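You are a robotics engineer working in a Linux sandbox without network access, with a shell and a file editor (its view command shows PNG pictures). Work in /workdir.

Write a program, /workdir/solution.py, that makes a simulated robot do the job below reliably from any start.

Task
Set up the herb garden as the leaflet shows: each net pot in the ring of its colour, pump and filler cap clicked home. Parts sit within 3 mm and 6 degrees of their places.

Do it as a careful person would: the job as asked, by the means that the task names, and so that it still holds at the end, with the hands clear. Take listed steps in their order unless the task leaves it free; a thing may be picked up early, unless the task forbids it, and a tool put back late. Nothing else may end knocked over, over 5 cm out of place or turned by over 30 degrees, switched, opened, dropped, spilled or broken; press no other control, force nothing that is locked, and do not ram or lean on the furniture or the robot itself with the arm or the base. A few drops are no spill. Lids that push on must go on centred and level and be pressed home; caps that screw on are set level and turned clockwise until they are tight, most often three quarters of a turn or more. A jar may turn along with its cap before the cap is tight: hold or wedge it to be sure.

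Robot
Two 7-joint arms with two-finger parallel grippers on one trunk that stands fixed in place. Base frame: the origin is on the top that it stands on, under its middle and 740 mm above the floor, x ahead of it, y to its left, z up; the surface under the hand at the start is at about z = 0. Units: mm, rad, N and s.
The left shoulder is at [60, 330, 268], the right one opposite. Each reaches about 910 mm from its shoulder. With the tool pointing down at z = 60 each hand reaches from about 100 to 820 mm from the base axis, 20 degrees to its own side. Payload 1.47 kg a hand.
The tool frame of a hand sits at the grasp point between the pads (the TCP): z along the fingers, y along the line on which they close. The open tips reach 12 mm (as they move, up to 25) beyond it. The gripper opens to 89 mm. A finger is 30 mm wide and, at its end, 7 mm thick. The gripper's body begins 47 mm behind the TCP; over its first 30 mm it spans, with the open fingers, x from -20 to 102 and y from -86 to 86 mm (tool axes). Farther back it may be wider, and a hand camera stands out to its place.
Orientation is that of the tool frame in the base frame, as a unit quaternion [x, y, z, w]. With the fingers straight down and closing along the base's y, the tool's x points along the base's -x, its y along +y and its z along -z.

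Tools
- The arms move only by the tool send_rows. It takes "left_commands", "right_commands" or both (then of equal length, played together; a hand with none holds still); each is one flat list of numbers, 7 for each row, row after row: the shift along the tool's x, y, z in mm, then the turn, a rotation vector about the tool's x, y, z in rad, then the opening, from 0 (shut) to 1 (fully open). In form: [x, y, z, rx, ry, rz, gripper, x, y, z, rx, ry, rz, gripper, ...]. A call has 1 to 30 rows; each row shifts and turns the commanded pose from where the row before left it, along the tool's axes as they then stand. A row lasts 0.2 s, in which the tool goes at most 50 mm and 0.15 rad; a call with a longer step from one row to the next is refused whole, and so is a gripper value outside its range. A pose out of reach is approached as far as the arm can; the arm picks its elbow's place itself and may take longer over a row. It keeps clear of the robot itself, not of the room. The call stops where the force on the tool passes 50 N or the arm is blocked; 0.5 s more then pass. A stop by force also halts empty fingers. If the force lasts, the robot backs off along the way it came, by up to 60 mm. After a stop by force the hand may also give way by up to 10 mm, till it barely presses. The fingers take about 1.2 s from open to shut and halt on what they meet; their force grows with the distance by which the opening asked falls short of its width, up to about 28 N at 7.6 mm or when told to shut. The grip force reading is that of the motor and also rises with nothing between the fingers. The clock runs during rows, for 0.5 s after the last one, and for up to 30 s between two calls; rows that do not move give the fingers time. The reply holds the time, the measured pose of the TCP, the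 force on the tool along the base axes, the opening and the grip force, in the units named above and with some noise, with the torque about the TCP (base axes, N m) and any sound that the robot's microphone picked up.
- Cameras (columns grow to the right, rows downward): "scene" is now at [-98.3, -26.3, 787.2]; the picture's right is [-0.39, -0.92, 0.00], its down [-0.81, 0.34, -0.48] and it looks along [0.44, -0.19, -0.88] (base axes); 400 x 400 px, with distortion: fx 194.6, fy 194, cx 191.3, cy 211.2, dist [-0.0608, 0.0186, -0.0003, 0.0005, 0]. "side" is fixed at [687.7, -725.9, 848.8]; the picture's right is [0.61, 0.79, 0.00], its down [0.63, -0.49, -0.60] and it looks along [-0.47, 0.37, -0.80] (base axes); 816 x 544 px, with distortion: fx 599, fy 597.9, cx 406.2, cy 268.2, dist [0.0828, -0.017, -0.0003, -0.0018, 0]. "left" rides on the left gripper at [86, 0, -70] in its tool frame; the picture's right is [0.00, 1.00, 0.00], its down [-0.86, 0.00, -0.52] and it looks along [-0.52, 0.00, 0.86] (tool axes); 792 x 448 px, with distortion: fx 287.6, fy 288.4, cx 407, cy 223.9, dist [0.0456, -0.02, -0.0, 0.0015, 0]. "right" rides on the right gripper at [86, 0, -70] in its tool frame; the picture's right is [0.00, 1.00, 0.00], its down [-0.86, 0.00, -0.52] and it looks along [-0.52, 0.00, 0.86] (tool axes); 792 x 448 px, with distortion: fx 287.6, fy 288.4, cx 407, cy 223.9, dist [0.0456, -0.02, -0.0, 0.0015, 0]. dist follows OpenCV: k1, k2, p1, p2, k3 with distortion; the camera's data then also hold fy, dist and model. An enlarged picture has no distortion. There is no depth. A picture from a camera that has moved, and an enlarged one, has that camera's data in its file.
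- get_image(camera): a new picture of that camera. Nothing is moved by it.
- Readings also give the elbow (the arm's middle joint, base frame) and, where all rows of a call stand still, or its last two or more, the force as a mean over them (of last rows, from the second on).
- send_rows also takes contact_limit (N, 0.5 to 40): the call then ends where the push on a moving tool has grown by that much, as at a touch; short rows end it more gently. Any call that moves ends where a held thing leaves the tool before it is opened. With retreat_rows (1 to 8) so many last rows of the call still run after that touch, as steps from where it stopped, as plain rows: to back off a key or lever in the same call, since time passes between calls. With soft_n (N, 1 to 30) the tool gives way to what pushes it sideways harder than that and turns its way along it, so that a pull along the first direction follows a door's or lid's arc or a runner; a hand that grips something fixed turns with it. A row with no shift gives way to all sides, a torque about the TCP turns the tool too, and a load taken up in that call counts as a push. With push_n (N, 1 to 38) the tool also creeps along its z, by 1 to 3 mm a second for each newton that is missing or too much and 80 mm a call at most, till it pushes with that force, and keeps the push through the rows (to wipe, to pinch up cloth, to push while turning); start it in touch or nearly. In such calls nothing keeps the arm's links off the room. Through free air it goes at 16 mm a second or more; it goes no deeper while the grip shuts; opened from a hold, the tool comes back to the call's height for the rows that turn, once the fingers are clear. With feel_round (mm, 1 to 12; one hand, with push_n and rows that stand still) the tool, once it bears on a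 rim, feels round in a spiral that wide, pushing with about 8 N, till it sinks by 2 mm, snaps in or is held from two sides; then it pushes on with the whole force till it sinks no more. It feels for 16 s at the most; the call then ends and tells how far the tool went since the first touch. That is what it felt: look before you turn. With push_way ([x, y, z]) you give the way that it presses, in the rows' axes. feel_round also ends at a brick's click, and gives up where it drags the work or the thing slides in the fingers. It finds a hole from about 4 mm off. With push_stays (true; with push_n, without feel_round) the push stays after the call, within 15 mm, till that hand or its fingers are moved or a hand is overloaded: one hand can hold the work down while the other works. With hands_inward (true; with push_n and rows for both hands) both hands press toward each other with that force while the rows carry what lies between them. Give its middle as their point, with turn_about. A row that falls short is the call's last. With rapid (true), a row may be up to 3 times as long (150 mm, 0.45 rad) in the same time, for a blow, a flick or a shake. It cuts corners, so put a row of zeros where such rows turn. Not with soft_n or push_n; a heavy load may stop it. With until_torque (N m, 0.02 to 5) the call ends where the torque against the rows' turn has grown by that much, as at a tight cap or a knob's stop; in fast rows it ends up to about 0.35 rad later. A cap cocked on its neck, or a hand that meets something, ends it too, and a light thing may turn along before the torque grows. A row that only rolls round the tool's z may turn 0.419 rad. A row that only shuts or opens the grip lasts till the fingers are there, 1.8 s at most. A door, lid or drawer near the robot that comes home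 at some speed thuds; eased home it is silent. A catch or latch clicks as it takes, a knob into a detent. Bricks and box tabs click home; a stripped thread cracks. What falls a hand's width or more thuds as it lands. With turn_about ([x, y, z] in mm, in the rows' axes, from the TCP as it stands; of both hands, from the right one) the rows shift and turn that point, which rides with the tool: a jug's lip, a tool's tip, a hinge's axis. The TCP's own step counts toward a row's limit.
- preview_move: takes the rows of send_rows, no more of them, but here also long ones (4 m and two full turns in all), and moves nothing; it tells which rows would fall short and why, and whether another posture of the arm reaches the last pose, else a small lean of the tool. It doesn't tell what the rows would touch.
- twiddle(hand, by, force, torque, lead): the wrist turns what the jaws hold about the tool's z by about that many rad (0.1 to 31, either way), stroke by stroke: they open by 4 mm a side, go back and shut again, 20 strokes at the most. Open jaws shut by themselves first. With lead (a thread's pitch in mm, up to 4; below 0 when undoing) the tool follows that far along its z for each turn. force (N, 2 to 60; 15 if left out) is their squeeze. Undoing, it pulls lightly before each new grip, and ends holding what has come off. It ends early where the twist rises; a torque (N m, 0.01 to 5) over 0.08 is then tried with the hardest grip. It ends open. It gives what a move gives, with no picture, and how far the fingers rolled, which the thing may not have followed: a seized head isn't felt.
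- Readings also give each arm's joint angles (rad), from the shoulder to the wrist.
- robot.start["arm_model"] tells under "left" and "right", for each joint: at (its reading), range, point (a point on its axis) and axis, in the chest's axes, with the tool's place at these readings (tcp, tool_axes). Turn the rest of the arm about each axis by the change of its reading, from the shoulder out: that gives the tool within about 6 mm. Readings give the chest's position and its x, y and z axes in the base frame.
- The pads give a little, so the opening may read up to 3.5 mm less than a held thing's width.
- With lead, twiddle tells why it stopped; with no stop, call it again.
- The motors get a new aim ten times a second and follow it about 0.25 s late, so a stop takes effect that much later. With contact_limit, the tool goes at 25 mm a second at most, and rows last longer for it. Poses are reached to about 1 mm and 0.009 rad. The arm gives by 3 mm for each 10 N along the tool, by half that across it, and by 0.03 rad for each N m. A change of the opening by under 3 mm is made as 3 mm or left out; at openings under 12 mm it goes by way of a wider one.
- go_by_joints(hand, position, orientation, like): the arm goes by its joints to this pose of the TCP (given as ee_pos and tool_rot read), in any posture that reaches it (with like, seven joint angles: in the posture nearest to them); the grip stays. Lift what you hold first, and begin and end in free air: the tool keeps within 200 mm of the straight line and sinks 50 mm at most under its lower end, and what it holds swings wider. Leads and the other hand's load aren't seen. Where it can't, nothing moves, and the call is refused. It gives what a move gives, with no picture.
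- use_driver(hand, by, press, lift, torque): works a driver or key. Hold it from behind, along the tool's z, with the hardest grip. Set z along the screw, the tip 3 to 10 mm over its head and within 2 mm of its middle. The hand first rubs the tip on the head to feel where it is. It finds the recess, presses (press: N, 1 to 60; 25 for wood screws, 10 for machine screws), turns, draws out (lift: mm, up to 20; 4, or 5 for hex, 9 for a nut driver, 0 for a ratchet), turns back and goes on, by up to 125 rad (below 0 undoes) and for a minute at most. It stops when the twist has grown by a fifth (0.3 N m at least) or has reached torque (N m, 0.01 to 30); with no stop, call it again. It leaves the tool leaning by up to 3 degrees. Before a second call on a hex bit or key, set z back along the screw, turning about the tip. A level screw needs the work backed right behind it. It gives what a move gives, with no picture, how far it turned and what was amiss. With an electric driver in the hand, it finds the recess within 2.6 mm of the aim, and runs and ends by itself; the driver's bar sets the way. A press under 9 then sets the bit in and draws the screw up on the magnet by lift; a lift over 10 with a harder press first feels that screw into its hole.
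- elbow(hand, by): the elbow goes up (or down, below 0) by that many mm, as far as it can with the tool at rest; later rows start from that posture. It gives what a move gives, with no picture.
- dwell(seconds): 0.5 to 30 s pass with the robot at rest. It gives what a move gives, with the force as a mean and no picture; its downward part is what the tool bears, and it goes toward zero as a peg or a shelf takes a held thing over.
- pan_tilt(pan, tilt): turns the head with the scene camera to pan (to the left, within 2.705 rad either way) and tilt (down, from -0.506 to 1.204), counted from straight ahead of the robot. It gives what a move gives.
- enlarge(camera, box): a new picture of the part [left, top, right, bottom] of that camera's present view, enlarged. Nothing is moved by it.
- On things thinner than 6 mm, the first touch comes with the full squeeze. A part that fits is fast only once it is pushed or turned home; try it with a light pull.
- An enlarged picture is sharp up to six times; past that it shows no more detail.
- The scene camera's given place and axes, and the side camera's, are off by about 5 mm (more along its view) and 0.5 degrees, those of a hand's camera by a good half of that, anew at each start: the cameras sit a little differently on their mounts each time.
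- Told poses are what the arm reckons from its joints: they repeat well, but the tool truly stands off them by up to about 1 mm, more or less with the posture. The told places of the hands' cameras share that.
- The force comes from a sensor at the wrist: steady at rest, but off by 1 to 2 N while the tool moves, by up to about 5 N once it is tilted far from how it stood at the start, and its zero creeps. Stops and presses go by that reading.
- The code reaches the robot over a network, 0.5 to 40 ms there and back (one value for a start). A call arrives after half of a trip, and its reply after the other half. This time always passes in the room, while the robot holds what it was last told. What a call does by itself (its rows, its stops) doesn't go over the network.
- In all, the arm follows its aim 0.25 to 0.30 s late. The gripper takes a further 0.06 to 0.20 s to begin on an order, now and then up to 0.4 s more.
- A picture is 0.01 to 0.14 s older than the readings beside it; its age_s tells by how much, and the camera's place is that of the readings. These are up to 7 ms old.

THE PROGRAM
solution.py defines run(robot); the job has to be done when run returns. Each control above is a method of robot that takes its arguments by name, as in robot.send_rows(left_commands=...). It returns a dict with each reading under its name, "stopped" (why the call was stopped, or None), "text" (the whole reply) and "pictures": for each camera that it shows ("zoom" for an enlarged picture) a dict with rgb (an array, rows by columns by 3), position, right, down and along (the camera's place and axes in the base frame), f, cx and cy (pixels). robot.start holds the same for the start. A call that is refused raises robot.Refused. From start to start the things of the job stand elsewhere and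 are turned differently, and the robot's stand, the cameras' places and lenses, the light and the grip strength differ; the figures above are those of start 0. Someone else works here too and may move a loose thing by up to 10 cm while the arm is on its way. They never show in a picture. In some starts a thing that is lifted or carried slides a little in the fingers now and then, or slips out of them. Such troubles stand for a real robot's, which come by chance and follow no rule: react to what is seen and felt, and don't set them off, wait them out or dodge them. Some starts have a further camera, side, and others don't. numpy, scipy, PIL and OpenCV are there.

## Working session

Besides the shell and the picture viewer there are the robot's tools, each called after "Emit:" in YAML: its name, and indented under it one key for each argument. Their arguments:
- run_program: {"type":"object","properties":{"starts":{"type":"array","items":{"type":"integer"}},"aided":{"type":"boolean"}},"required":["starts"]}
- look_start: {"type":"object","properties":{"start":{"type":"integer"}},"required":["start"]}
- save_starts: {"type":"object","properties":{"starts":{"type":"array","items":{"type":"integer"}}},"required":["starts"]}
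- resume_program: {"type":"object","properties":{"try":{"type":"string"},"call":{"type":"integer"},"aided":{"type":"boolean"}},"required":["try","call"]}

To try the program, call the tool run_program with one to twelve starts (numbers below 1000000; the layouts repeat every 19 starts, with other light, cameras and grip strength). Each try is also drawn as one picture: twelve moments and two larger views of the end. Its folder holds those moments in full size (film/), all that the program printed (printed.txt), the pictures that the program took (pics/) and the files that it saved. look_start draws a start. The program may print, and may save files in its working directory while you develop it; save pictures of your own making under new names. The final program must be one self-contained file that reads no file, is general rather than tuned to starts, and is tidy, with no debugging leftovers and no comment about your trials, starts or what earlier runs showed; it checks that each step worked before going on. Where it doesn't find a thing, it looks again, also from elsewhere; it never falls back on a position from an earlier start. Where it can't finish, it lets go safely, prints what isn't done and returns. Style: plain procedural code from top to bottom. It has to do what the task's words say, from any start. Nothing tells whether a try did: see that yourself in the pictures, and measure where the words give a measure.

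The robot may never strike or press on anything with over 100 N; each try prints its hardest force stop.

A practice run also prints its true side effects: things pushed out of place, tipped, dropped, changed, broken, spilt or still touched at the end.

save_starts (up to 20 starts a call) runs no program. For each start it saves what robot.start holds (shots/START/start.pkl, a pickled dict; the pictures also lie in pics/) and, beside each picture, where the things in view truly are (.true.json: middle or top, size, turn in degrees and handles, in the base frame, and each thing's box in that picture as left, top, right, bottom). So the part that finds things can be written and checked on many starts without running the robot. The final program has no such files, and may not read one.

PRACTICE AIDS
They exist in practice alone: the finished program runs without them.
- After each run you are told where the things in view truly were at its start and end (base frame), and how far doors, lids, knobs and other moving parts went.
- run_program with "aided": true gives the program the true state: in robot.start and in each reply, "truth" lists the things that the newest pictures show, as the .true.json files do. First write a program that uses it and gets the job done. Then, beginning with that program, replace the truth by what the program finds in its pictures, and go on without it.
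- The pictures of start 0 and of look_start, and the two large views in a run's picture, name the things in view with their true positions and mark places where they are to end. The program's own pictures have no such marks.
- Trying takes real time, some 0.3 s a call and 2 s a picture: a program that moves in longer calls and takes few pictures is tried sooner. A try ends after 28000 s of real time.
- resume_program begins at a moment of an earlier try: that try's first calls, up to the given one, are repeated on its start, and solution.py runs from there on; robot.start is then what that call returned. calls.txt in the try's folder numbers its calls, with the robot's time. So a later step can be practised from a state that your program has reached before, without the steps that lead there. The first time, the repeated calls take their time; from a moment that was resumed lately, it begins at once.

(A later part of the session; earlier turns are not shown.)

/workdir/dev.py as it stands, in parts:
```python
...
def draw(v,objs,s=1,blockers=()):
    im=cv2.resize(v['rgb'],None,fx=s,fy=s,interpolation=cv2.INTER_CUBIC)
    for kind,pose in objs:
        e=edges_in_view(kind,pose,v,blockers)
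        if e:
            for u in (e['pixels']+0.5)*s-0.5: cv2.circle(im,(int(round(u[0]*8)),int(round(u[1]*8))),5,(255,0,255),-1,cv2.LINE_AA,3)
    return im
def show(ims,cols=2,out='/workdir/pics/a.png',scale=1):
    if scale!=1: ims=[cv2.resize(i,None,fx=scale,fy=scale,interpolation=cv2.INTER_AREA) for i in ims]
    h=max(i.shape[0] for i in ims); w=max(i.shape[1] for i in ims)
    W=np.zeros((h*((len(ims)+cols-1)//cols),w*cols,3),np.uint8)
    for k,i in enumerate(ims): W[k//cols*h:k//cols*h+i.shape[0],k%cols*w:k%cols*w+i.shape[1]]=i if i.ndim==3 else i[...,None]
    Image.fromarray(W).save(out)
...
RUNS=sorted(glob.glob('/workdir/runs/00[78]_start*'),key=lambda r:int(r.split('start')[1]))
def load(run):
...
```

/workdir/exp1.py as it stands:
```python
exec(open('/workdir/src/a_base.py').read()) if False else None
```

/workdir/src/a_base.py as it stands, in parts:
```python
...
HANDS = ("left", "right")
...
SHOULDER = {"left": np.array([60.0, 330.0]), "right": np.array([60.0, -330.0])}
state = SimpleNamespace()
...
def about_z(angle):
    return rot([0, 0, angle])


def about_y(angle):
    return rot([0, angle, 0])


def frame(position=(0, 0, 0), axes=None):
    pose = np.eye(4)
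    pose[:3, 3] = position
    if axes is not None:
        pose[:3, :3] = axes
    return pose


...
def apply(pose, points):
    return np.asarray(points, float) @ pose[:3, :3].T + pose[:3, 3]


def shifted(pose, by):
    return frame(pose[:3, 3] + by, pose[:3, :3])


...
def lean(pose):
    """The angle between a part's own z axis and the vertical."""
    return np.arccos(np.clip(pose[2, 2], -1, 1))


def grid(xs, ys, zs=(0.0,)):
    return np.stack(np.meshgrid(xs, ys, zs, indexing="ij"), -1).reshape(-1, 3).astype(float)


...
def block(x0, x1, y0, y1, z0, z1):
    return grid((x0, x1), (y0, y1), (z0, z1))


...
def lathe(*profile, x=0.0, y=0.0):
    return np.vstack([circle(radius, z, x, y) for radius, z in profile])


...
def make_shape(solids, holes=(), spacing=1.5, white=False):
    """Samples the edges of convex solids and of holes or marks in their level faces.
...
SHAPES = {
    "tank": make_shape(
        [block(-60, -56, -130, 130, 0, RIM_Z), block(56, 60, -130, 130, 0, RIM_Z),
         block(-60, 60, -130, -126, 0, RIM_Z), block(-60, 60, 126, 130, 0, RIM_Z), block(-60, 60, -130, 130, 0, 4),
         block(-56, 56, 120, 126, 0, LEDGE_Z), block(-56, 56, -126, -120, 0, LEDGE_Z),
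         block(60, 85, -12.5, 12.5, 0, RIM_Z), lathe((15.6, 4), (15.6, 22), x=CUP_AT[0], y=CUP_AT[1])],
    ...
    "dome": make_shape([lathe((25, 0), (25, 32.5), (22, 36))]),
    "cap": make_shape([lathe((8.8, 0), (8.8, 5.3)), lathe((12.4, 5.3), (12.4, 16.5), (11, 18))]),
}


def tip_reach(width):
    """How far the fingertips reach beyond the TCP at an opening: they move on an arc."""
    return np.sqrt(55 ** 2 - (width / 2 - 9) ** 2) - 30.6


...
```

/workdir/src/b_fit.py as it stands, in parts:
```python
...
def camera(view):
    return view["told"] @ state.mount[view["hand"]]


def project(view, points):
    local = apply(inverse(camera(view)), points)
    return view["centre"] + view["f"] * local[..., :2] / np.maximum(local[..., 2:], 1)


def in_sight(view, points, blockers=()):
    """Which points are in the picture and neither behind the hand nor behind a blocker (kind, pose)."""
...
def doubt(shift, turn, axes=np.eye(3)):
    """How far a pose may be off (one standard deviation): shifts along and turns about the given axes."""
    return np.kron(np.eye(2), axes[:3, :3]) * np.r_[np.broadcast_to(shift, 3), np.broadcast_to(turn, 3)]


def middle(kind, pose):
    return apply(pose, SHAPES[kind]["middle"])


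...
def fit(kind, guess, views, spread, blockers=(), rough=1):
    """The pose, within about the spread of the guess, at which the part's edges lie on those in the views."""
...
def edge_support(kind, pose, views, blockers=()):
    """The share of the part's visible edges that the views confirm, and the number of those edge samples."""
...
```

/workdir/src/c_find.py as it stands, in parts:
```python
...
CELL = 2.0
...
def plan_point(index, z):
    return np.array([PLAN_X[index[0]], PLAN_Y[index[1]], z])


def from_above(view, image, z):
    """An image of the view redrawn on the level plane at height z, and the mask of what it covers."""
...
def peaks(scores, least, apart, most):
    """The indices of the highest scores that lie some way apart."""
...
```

View /workdir/pics/a.png

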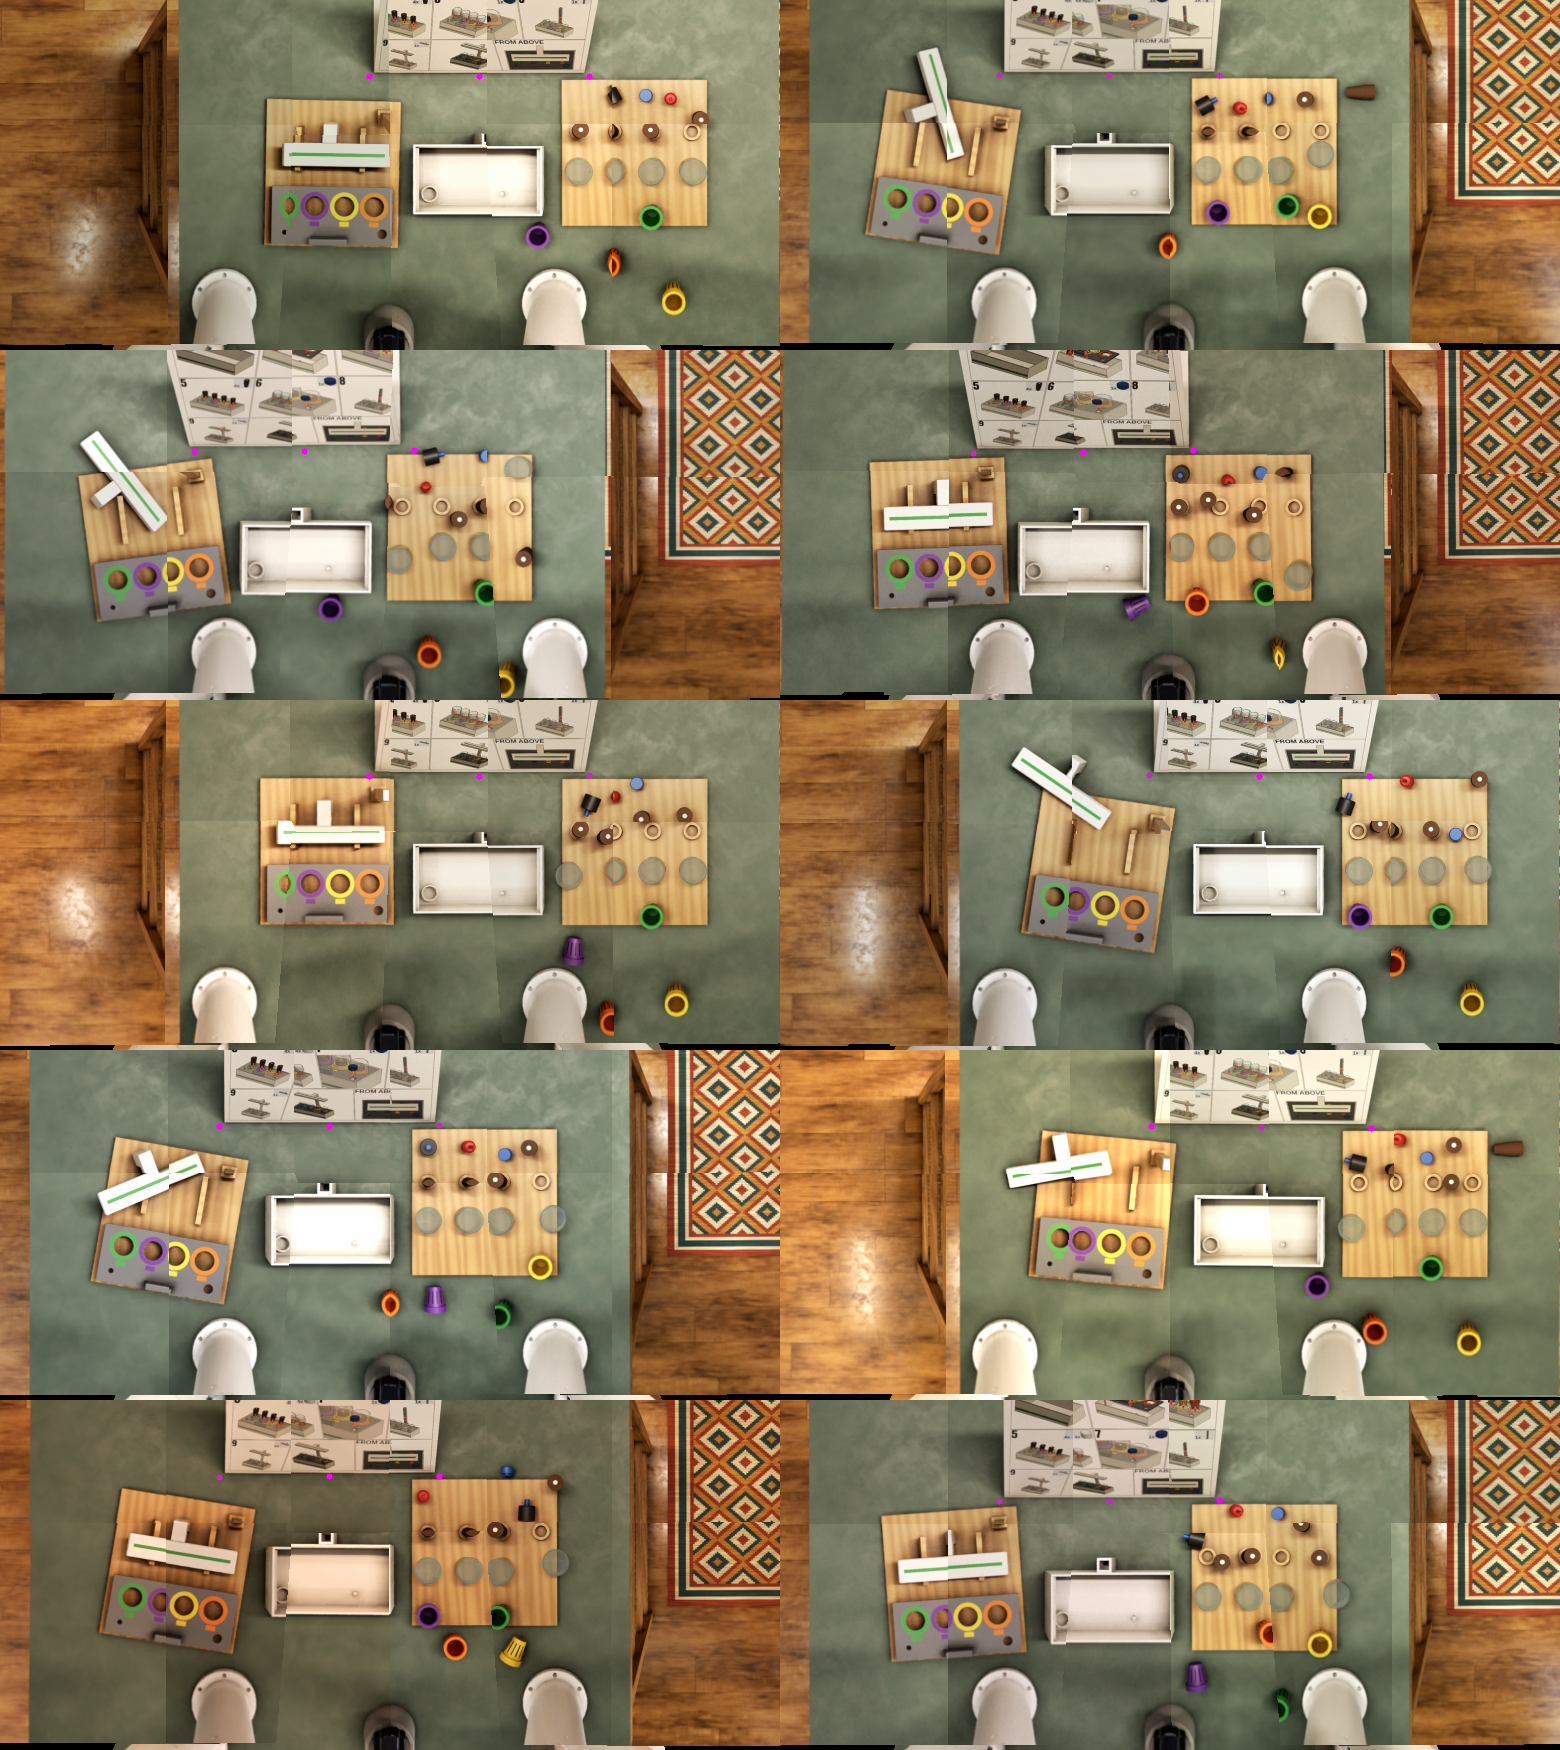

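```bash
cd /workdir; cat > t11.py <<'E'
from dev import *
def white_of(V,tank):
    px=[]
    for v in V:
        p=apply(tank,grid(np.arange(-50,51,10),np.arange(-110,111,10),[4.1])); p=p[in_sight(v,p,[('tank',tank)])]
        u=project(v,p).astype(int); px.append(v['smooth'][u[:,1],u[:,0]])
    px=np.vstack(px); n=len(px); px=px[px.max(1)<245]
    w=np.median(px/px.mean(1,keepdims=True),0); return w,len(px),n
acc={}
for run in RUNS:
    V,tank,T=load(run)
    W={h:white_of([v for v in V if v['hand']==h and v['tag']!='near'],tank) for h in HANDS}
    print(run[-2:],[(w[0].round(2),w[1]) for w in W.values()])
    for v in V:
        if v['tag']!='survey': continue
        hsv=cv2.cvtColor((v['smooth']/W[v['hand']][0]/255).astype(np.float32),cv2.COLOR_RGB2HSV)
        def add(n,m):
            if m.sum()>20: acc.setdefault(n,[]).append(hsv[m>0][::max(1,int(m.sum())//200)])
        for t in T:
            k=[k for k in('pot','plug','float') if k in t['name']]
            if not k or t['tilt']>2 or t['centre'][0]<140: continue
            pose=frame([*t['centre'][:2],t['foot_top_z'][0]])
            if not in_sight(v,apply(pose,SHAPES[k[0]]['corners']),[('tank',tank)]).all(): continue
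            m=np.zeros(hsv.shape[:2],np.uint8)
            for s in SHAPES[k[0]]['solids']: cv2.fillConvexPoly(m,cv2.convexHull(project(v,apply(pose,s)).astype(np.int32)),1)
            add(t['name'],cv2.erode(m,np.ones((7,7))))
        for n,pts in (('table',apply(tank,block(95,190,-100,100,0,0))),('tank',apply(tank,block(-30,30,-30,60,4,4)))):
            if in_sight(v,pts).all():
                m=np.zeros(hsv.shape[:2],np.uint8); cv2.fillConvexPoly(m,cv2.convexHull(project(v,pts).astype(np.int32)),1); add(n,m)
        d=[t for t in T if 'deck' in t['name']][0]; D=frame([*d['centre'][:2],8],about_z(np.radians(d['yaw']+90)))
        pts=apply(D,block(62,80,-50,120,0,0))
        if in_sight(v,pts).all():
            m=np.zeros(hsv.shape[:2],np.uint8); cv2.fillConvexPoly(m,cv2.convexHull(project(v,pts).astype(np.int32)),1); add('wood',m)
for n,a in acc.items():
    a=np.vstack(a); h=(a[:,0]+30)%360-30; q=[3,15,50,85,97]
    print(f'{n:16s}','H',np.percentile(h,q).round(),'S',np.percentile(a[:,1],q).round(2),'V',np.percentile(a[:,2],q).round(2))
E
python t11.py
```

```text
19 [(array([1.05, 1.02, 0.94], dtype=float32), 1296), (array([1.09, 1.01, 0.9 ], dtype=float32), 609)]
20 [(array([1.05, 1.01, 0.94], dtype=float32), 1653), (array([1.08, 1.02, 0.89], dtype=float32), 519)]
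22 [(array([1.05, 1.  , 0.94], dtype=float32), 969), (array([1.04, 1.  , 0.95], dtype=float32), 952)]
24 [(array([1.05, 1.01, 0.94], dtype=float32), 1303), (array([1.09, 1.  , 0.91], dtype=float32), 772)]
26 [(array([1.12, 1.  , 0.88], dtype=float32), 566), (array([1.06, 1.01, 0.93], dtype=float32), 1653)]
27 [(array([1.04, 1.  , 0.96], dtype=float32), 855), (array([1.04, 1.01, 0.95], dtype=float32), 1003)]
30 [(array([1.06, 1.01, 0.93], dtype=float32), 713), (array([1.06, 1.01, 0.93], dtype=float32), 520)]
31 [(array([1.17, 1.03, 0.8 ], dtype=float32), 181), (array([1.09, 1.02, 0.88], dtype=float32), 903)]
33 [(array([1.17, 0.99, 0.83], dtype=float32), 1533), (array([1.11, 1.01, 0.88], dtype=float32), 1316)]
35 [(array([1.07, 0.99, 0.94], dtype=float32), 1360), (array([1.06, 1.02, 0.93], dtype=float32), 1018)]
wood             H [28. 30. 34. 37. 40.] S [0.34 0.42 0.5  0.56 0.6 ] V [0.47 0.59 0.69 0.79 0.86]
tank             H [194. 206. 215. 221. 228.] S [0.01 0.02 0.04 0.12 0.3 ] V [0.77 0.86 0.94 1.05 1.22]
table            H [ 85.  92. 104. 124. 153.] S [0.09 0.11 0.13 0.14 0.16] V [0.36 0.44 0.52 0.57 0.61]
green net pot    H [ 79. 115. 120. 122. 125.] S [0.49 0.53 0.76 0.9  0.95] V [0.06 0.1  0.2  0.63 0.75]
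purple net pot   H [263. 271. 275. 279. 293.] S [0.51 0.55 0.71 0.89 0.93] V [0.04 0.08 0.18 0.58 0.73]
orange net pot   H [ 5.  7. 15. 27. 31.] S [0.72 0.77 0.95 0.99 1.  ] V [0.22 0.29 0.45 0.86 0.93]
seed plug        H [ 13.  19.  23.  25. 191.] S [0.04 0.44 0.54 0.84 0.91] V [0.08 0.13 0.39 0.48 0.94]
red level float  H [ 1.  2.  3.  6. 11.] S [0.55 0.65 0.81 0.91 0.96] V [0.33 0.46 0.66 0.79 0.86]
yellow net pot   H [33. 35. 40. 58. 64.] S [0.61 0.67 0.9  0.98 0.99] V [0.31 0.38 0.52 0.92 0.97]
```

```bash
cd /workdir; python - <<'E'
s=open('src/a_base.py').read()
s=s.replace('''    "cap": make_shape([lathe((8.8, 0), (8.8, 5.3)), lathe((12.4, 5.3), (12.4, 16.5), (11, 18))]),
''','''    "cap": make_shape([lathe((8.8, 0), (8.8, 5.3)), lathe((12.4, 5.3), (12.4, 16.5), (11, 18))]),
    "leaflet": make_shape([np.vstack([block(0, 150, -210, 210, 0, 3), block(140, 150, -210, 210, 285, 290)])],
                          spacing=8),
    "rack": make_shape([block(-14, 14, -14, 14, 0, 30), block(-110, -5, 35, 45, 0, 25), block(-110, -5, 155, 165, 0, 25)],
                       spacing=3),
    "column": make_shape([lathe((64, 0), (64, 12)), lathe((50, 12), (50, 160)), lathe((62, 160), (62, 330))], spacing=8),
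    "pole": make_shape([lathe((48, 0), (48, 55)), lathe((16, 55), (16, 600))], spacing=8),
''')
open('src/a_base.py','w').write(s)
E
cat > t12.py <<'E'
from dev import *
V,tank,T=load(RUNS[1])
p=[t for t in T if 'post' in t['name']][0]; post=frame([*p['centre'][:2],8],about_z(np.radians(p['yaw']+90)))
objs=[('leaflet',shifted(tank,[208,0,0])),('rack',post),('pole',frame())]+[('column',frame([*SHOULDER[h],0])) for h in HANDS]
S=[v for v in V if v['tag']!='tank']
show([draw(S[k],objs) for k in (1,3,5,12,4,9)],2,scale=1.2)
E
python t12.py
```

```text
(no output)
```

View /workdir/pics/a.png

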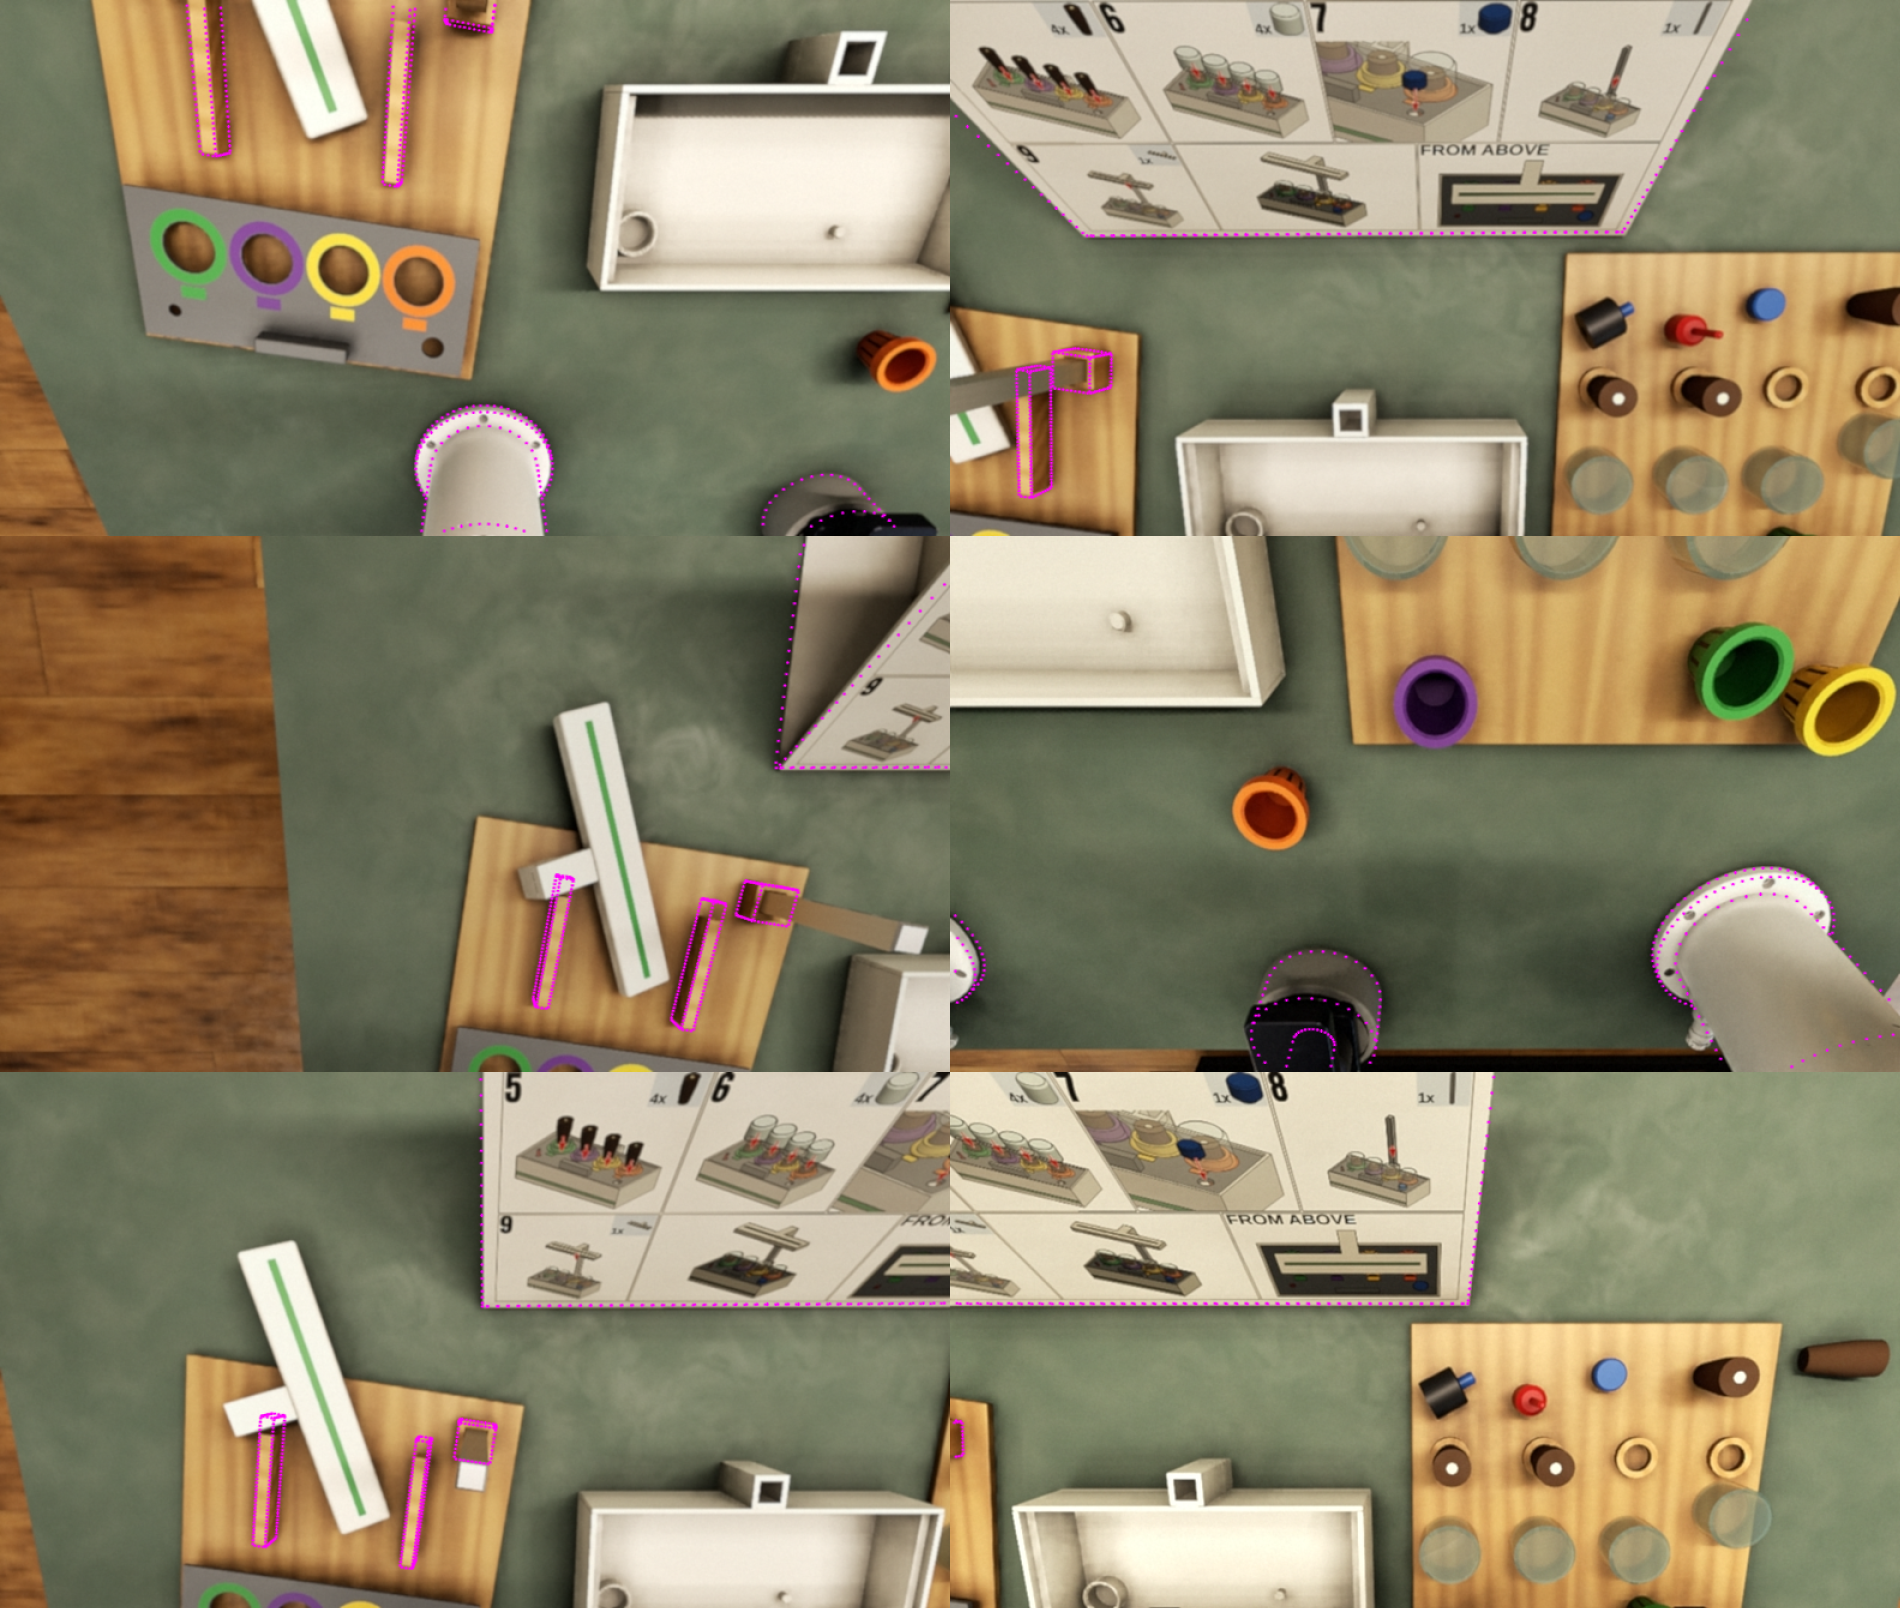

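```bash
cd /workdir; python - <<'E'
s=open('src/a_base.py').read()
s=s.replace('''block(-110, -5, 35, 45, 0, 25), block(-110, -5, 155, 165, 0, 25)],
                       spacing=3)''','''block(-110, -20, 35, 45, 0, 25),
                        block(-110, -20, 155, 165, 0, 25)], spacing=3)''')
s=s.replace('''lathe((48, 0), (48, 55)), lathe((16, 55), (16, 600))''','''lathe((50, 0), (50, 110)), lathe((18, 110), (18, 600))''')
open('src/a_base.py','w').write(s)
s=open('src/b_fit.py').read()
open('src/b_fit.py','w').write(s)
E
cat >> src/c_find.py <<'E'


# Ranges of hue (degrees), saturation and value, once the tank has been made white.
COLOURS = {
    "green": [(95, 150, 0.4, 1, 0.04, 9)],
    "purple": [(250, 310, 0.4, 1, 0.03, 9)],
    "yellow": [(43, 72, 0.52, 1, 0.25, 9), (31, 43, 0.78, 1, 0.2, 9)],
    "orange": [(4, 33, 0.7, 1, 0.2, 9)],
    "red": [(-14, 8, 0.5, 1, 0.22, 9)],
    "brown": [(5, 28, 0.35, 0.92, 0.2, 0.56), (0, 35, 0.4, 1, 0.03, 0.2)],
    "blue": [(200, 240, 0.32, 1, 0.12, 9)],
    "black": [(-30, 330, 0, 0.4, 0, 0.24), (170, 330, 0, 0.3, 0, 0.5), (-30, 330, 0, 1, 0, 0.07),
              (200, 240, 0.32, 1, 0.12, 9)],
    "white": [(-30, 330, 0, 0.22, 0.68, 9), (95, 150, 0.3, 1, 0.4, 9)],
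}
# How far each kind of part leans in the ways in which it can come to rest.
RESTS = {"float": (0, 1.6), "pump": (0, np.pi / 2), "pot": (0, 1.38, np.pi), "plug": (0, 1.455, np.pi),
         "cap": (0, np.pi / 2, np.pi), "lamp": (0, -0.35)}


def white_point(views, tank):
    """The colour that the white floor of the tank has in the views."""
    colours = []
    for view in views:
        points = apply(tank, grid(np.arange(-50, 51, 10), np.arange(-110, 111, 10), [4.1]))
        columns, rows = project(view, points[in_sight(view, points, [("tank", tank)])]).astype(int).T
        colours += list(view["smooth"][rows, columns])
    colours = np.array(sorted(colours, key=lambda colour: colour.max() % 250))[-len(colours) // 10:]
    return np.median(colours / colours.mean(1, keepdims=True), 0).astype(np.float32)


def colour_mask(view, colour):
    if "hsv" not in view:
        hue, saturation, value = cv2.split(cv2.cvtColor(view["smooth"] / state.white[view["hand"]] / 255,
                                                        cv2.COLOR_RGB2HSV))
        view["hsv"] = cv2.merge([(hue + 30) % 360 - 30, saturation, value])
    return np.any([cv2.inRange(view["hsv"], limits[::2], limits[1::2]) for limits in COLOURS[colour]], 0)


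def paint(image, outlines, value):
    for outline in outlines:
        cv2.fillConvexPoly(image, cv2.convexHull(np.clip(8 * outline, -1e6, 1e6).astype(np.int32)), value, shift=3)
    return image


def outlines_in(view, kind, pose):
    return [project(view, apply(pose, solid)) for solid in SHAPES[kind]["solids"]]


def colour_plans(views, colour, z, blockers):
    """For each view, a plan that holds 1 where the colour is, -1 where it is not and 0 where that is not known."""
    plans = []
    for view in views:
        image = 2 * colour_mask(view, colour).astype(np.float32) - 1
        for kind, pose in blockers:
            if in_sight(view, apply(pose, SHAPES[kind]["points"][::10])).any():
                paint(image, outlines_in(view, kind, pose), 0)
        plans.append(np.multiply(*from_above(view, image, z)))
    return np.array(plans)


def resting(kind, spot, leaning, turn):
    """The pose of a part that rests with its middle over a spot of the ground."""
    axes = about_z(turn) @ about_y(leaning)
    return frame(spot - [*(axes @ SHAPES[kind]["middle"])[:2], (SHAPES[kind]["corners"] @ axes[2]).min()], axes)


def silhouette_match(kind, pose, views, plans, index, z, reach):
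    """Shifts a pose, by up to reach cells, to where its silhouettes cover most of the colour; gives score and pose."""
    half = int(np.ptp(SHAPES[kind]["corners"], axis=0).max() / 2 / CELL) + 14
    size, total = 2 * (half + reach) + 1, 0
    for view, plan in zip(views, plans):
        eye, outlines = camera(view)[:3, 3], []
        for solid in SHAPES[kind]["solids"]:
            rays = apply(pose, solid) - eye
            outlines.append((eye + rays * (z - eye[2]) / rays[:, 2:] - plan_point(index, z))[:, 1::-1] / CELL + half)
        stencil = paint(np.zeros((2 * half + 1,) * 2, np.float32), outlines, 1)
        window = cv2.getRectSubPix(plan, (size, size), (float(index[1]), float(index[0])))
        total = total + cv2.matchTemplate(window, stencil, cv2.TM_CCORR) / len(views)
    shift = CELL * (np.array(np.unravel_index(total.argmax(), total.shape)) - reach)
    return total.max(), shifted(pose, [*shift, 0])


def colour_guesses(kind, colour, views, ground, blockers, most):
    """For each patch of a part's colour, the poses of rest that explain it best."""
    z, large = ground + 18, kind == "lamp"
    plans = colour_plans(views, colour, z, blockers)
    mark = {"pump": "blue", "lamp": "green"}.get(kind, colour)
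    marks = plans if mark == colour else colour_plans(views, mark, z, blockers)
    if kind == "pump" or large:
        share = (marks > 0).sum(0) / ((marks != 0).sum(0) + 1.0)
        near = cv2.GaussianBlur((plans > 0).sum(0) / ((plans != 0).sum(0) + 1.0), (0, 0), 6)
        patches = np.sqrt(cv2.GaussianBlur(share, (0, 0), 3) * near)
    else:
        share = (marks > 0).sum(0) / ((marks != 0).sum(0) + 1.0)
        patches = cv2.GaussianBlur(share, (0, 0), 3) - cv2.GaussianBlur(share, (0, 0), 20)
    guesses = []
    for index in peaks(patches, 0.1, 110 if large else 30, most):
        seeing = [k for k, plan in enumerate(plans) if np.abs(plan[max(index[0] - 4, 0):index[0] + 5, max(index[1] - 4, 0):index[1] + 5]).mean() > 0.3]
        if not seeing:
            continue
        for leaning in RESTS[kind]:
            turns = np.radians(np.arange(0, 360, 8 if large else 20 if 0 < leaning < 3 else 360))
            guesses.append(max((silhouette_match(kind, resting(kind, plan_point(index, ground), leaning, turn),
                                                 [views[k] for k in seeing], plans[seeing], index, z, 55 if large else 12)
                                for turn in turns), key=lambda match: match[0]))
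    return guesses


def colour_share(kind, colour, pose, views, blockers):
    """The share of a part's silhouettes that has its colour."""
    inside = matching = 0
    for view in views:
        if in_sight(view, middle(kind, pose)[None], blockers)[0]:
            covered = paint(np.zeros(view["rgb"].shape[:2], np.uint8), outlines_in(view, kind, pose), 1) > 0
            inside, matching = inside + covered.sum(), matching + colour_mask(view, colour)[covered].sum()
    return matching / max(inside, 1)
E
cat > t13.py <<'E'
from dev import *
import sys
for run in RUNS[int(sys.argv[1]):int(sys.argv[2])]:
    V,tank,T=load(run)
    state.white={h:white_point([v for v in V if v['hand']==h and v['tag']!='near'],tank) for h in HANDS}
    S=[v for v in V if v['tag']=='survey']
    fixed=[('leaflet',shifted(tank,[208,0,0])),('pole',frame())]+[('column',frame([*SHOULDER[h],0])) for h in HANDS]
    known=[]
    print(run[-2:],state.white)
    for kind,colour,n in (('pot','yellow',1),('pot','orange',1),('pot','green',1),('pot','purple',1),('float','red',1),('plug','brown',4),('cap','blue',1),('pump','black',1),('lamp','white',1)):
        t=time.time(); B=fixed+known+[('tank',tank)]*(kind=='lamp')
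        G=colour_guesses(kind,colour,S,4,B,n+2); t1=time.time()-t
        G=[g for g in G if g[0]>0]; G.sort(key=lambda g:-g[0]); R=[]
        for sc,g in G[:3*n+1]:
            sp=doubt((6,6,6),(0.1,0.1,0.06)) if kind=='lamp' else doubt((3,3,3),(0.04,0.04,0.15))
            p=fit(kind,g,S,sp,fixed+[('tank',tank)],rough=2)
            R.append((edge_support(kind,p,S,fixed+[('tank',tank)])[0],colour_share(kind,colour,p,S,fixed+[('tank',tank)]),sc,p))
        R.sort(key=lambda r:-r[0]-r[1]); out=[]
        for r in R:
            dup=any(np.linalg.norm(middle(kind,r[3])-middle(kind,o))<22 for o in out)
            if len(out)<n and not dup:
                out.append(r[3]); known.append((kind,r[3])); m=middle(kind,r[3])
                tt=min(T,key=lambda t:np.linalg.norm(m-t['centre']))
                print(f'  {colour} {kind} e{r[0]:.2f} c{r[1]:.2f} s{r[2]:.0f} lean {np.degrees(lean(r[3])):.0f}',m.round(), (f"{tt['name']} {(m-tt['centre']).round(1)} {tt['tilt']}" if kind not in('cap','pump') else ''),end='')
                if len(out)<n: print()
        rest=[r for r in R if not any(r[3] is o for o in out)]
        print('  | next',[(round(float(r[0]),2),round(float(r[1]),2),int(r[2]),int(np.degrees(lean(r[3])))) for r in rest[:1]],f'{t1:.1f}+{time.time()-t-t1:.1f}s')
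E
python t13.py 0 3
```

```text
19 {'left': array([1.028129  , 1.0217817 , 0.95063156], dtype=float32), 'right': array([1.0692039, 1.0093417, 0.9228622], dtype=float32)}
  yellow pot e0.82 c0.93 s488 lean 0 [  85. -568.   23.] yellow net pot [0.6 0.4 1.4] 0  | next [(0.82, 0.93, 468, 0)] 0.3+0.3s
  orange pot e0.43 c0.87 s572 lean 177 [ 140. -800.   21.] yellow net pot [  56.  -232.    -0.6] 0  | next [(0.43, 0.81, 608, 79)] 0.2+0.2s
  green pot e0.81 c0.84 s324 lean 1 [ 240. -527.   31.] green net pot [-0.   0.8  0.9] 0  | next [(0.45, 0.71, 204, 173)] 0.2+0.2s
  purple pot e0.75 c0.88 s287 lean 1 [ 203. -299.   23.] purple net pot [-0.2  0.6  0.6] 0  | next [(0.34, 0.77, 185, 81)] 0.2+0.4s
  red float e0.94 c0.66 s51 lean 0 [ 462. -562.   44.] red level float [-0.7  0.8  0.9] 0  | next [] 0.1+0.1s
  brown plug e0.97 c0.82 s192 lean 0 [ 426. -615.   35.] seed plug [-0.7  0.6  0.4] 0
  brown plug e0.96 c0.81 s141 lean 0 [ 394. -451.   36.] seed plug [-0.6  0.8  1. ] 0
  brown plug e0.94 c0.82 s167 lean 1 [ 394. -375.   36.] seed plug [-0.6  1.   0.8] 0
  brown plug e0.93 c0.81 s150 lean 0 [ 395. -527.   36.] seed plug [-0.5  0.8  1.3] 0  | next [(0.49, 0.96, 337, 84)] 0.3+1.0s
  blue cap e0.84 c0.80 s78 lean 1 [ 468. -515.   17.]   | next [(0.64, 0.8, 77, 173)] 0.1+0.2s
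  | next [] 0.2+0.0s
  white lamp e0.68 c0.93 s1695 lean 2 [372. 113.  27.] grow lamp [ 0.   1.4 -1.4] 0  | next [(0.68, 0.93, 1986, 2)] 2.5+0.9s
20 {'left': array([1.0428289 , 1.0090432 , 0.94832134], dtype=float32), 'right': array([1.0612478, 1.0203722, 0.9190167], dtype=float32)}
  yellow pot e0.59 c0.94 s441 lean 0 [ 241. -304.   29.] yellow net pot [ 1.4  0.2 -0.8] 0  | next [(0.39, 0.77, 272, 176)] 0.2+0.3s
  orange pot e0.73 c0.84 s322 lean 0 [182.   3.  22.] orange net pot [0.6 0.1 0.1] 0  | next [(0.32, 0.74, 276, 173)] 0.2+0.4s
  green pot e0.62 c0.78 s251 lean 1 [ 259. -246.   29.] green net pot [ 1.2 -0.2 -0.6] 0  | next [(0.24, 0.64, 121, 77)] 0.2+0.4s
  purple pot e0.69 c0.82 s295 lean 0 [245. -94.  30.] purple net pot [ 1.1  0.5 -0.1] 0  | next [(0.35, 0.7, 180, 175)] 0.2+0.3s
  red float e0.66 c0.59 s28 lean 1 [ 443. -137.   44.] red level float [ 1.1 -0.1  0.7] 0  | next [] 0.1+0.1s
  brown plug e0.77 c0.78 s114 lean 1 [396. -75.  36.] seed plug [1.  0.6 0.9] 0
  brown plug e0.73 c0.75 s112 lean 1 [ 396. -152.   36.] seed plug [ 1.2 -0.1  0.6] 0
  brown plug e0.68 c0.77 s140 lean 1 [ 461. -279.   35.] seed plug [ 0.8 -0.7  0. ] 0
  brown plug e0.61 c0.83 s216 lean 83 [ 474. -381.   12.] seed plug [ 1.3 -0.1 -0.8] 83  | next [(0.61, 0.83, 212, 83)] 0.3+1.1s
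  blue cap e0.63 c0.79 s74 lean 3 [ 462. -199.   16.]   | next [(0.47, 0.76, 61, 175)] 0.2+0.3s
  black pump e0.73 c0.56 s26 lean 90 [451. -76.  24.]   | next [(0.36, 0.57, 26, 2)] 0.2+0.2s
  white lamp e0.77 c0.88 s983 lean 22 [441. 484.  20.] grow lamp [1.4 0.6 1.1] 21  | next [(0.76, 0.88, 1884, 21)] 1.5+0.6s
22 {'left': array([1.039832 , 1.0034311, 0.9574274], dtype=float32), 'right': array([1.0337045 , 1.003315  , 0.96302706], dtype=float32)}
  yellow pot e0.61 c0.83 s420 lean 1 [  24. -237.   22.] yellow net pot [ 0.6 -1.9  0. ] 0  | next [(0.57, 0.84, 453, 0)] 0.2+0.5s
  orange pot e0.61 c0.88 s390 lean 1 [ 74. -76.  21.] orange net pot [-1.3 -0.3 -1.3] 0  | next [(0.33, 0.79, 321, 175)] 0.2+0.4s
  green pot e0.61 c0.80 s193 lean 1 [ 190. -179.   30.] green net pot [-0.  -0.7 -0.3] 0  | next [(0.25, 0.7, 73, 80)] 0.2+0.3s
  purple pot e0.58 c0.87 s349 lean 2 [159. 112.  20.] purple net pot [-0.3  0.  -1.7] 0  | next [(0.27, 0.75, 275, 82)] 0.2+0.3s
  red float e0.57 c0.63 s28 lean 1 [385. -72.  45.] red level float [ 0.  -1.   2.3] 0  | next [] 0.2+0.1s
  brown plug e0.61 c0.81 s185 lean 1 [ 322. -129.   36.] seed plug [-0.1 -1.1  0.8] 0
  brown plug e0.64 c0.78 s138 lean 2 [ 257. -277.   37.] seed plug [ 0.  -0.9  1.6] 0
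  brown plug e0.54 c0.87 s261 lean 80 [-11. 794.  16.] planting deck [-211.8  335.   -16.2] 0
  brown plug e0.63 c0.78 s157 lean 2 [352.   2.  35.] seed plug [-0.6 -0.7 -0.4] 0  | next [(0.44, 0.92, 270, 174)] 0.3+1.2s
  blue cap e0.56 c0.82 s81 lean 2 [ 446. -187.   16.]   | next [(0.41, 0.83, 69, 177)] 0.2+0.3s
  black pump e0.75 c0.58 s33 lean 90 [447. -87.  23.]   | next [(0.35, 0.57, 40, 1)] 0.2+0.2s
  white lamp e0.52 c0.90 s1823 lean 20 [381. 553.  18.] grow lamp [ 1.5 -0.4 -0.7] 21  | next [(0.49, 0.9, 1689, 17)] 1.1+0.3s
```

```bash
cd /workdir; cat > t14.py <<'E'
from dev import *
ims=[]
for run in RUNS:
    V,tank,T=load(run)
    state.white={h:white_point([v for v in V if v['hand']==h and v['tag']!='near'],tank) for h in HANDS}
    S=[v for v in V if v['tag']=='survey']
    G=colour_guesses('pump','black',S,4,[('leaflet',shifted(tank,[208,0,0])),('pole',frame())],4)
    G.sort(key=lambda g:-g[0]); c=middle('pump',G[0][1])
    good=[v for v in S if in_sight(v,c+block(-30,30,-30,30,0,1)).all()][:2]
    for v in good+good[:2-len(good)]:
        u=tuple(map(float,project(v,c))); m=colour_mask(v,'black')
        a=cv2.getRectSubPix(v['rgb'],(70,70),u); b=cv2.getRectSubPix(m.astype(np.uint8)*255,(70,70),u)
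        hs=cv2.getRectSubPix(v['hsv'],(5,5),u).reshape(-1,3)
        print(run[-2:],np.median(hs,0).round(2),end=' ')
        ims+=[a,np.dstack([b]*3)]
show(ims,8,scale=2.5)
E
python t14.py
```

```text
19 [217.14   0.44   0.89] 19 [217.37   0.42   0.87] 20 [20.6   0.12  0.43] 20 [15.18  0.1   0.38] 22 [7.22 0.06 0.46] 22 [8.04 0.06 0.49] 24 [218.51   0.56   0.76] 24 [218.65   0.56   0.72] 26 [218.95   0.45   0.78] 26 [219.87   0.37   0.8 ] 27 [21.33  0.15  0.16] 27 [20.17  0.11  0.45] 30 [219.09   0.6    0.8 ] 30 [219.25   0.54   0.85] 31 [30.94  0.22  0.12] 31 [22.04  0.16  0.36] 33 [18.92  0.23  0.16] 33 [19.98  0.19  0.24] 35 [19.48  0.12  0.22] 35 [21.66  0.11  0.37] 
```

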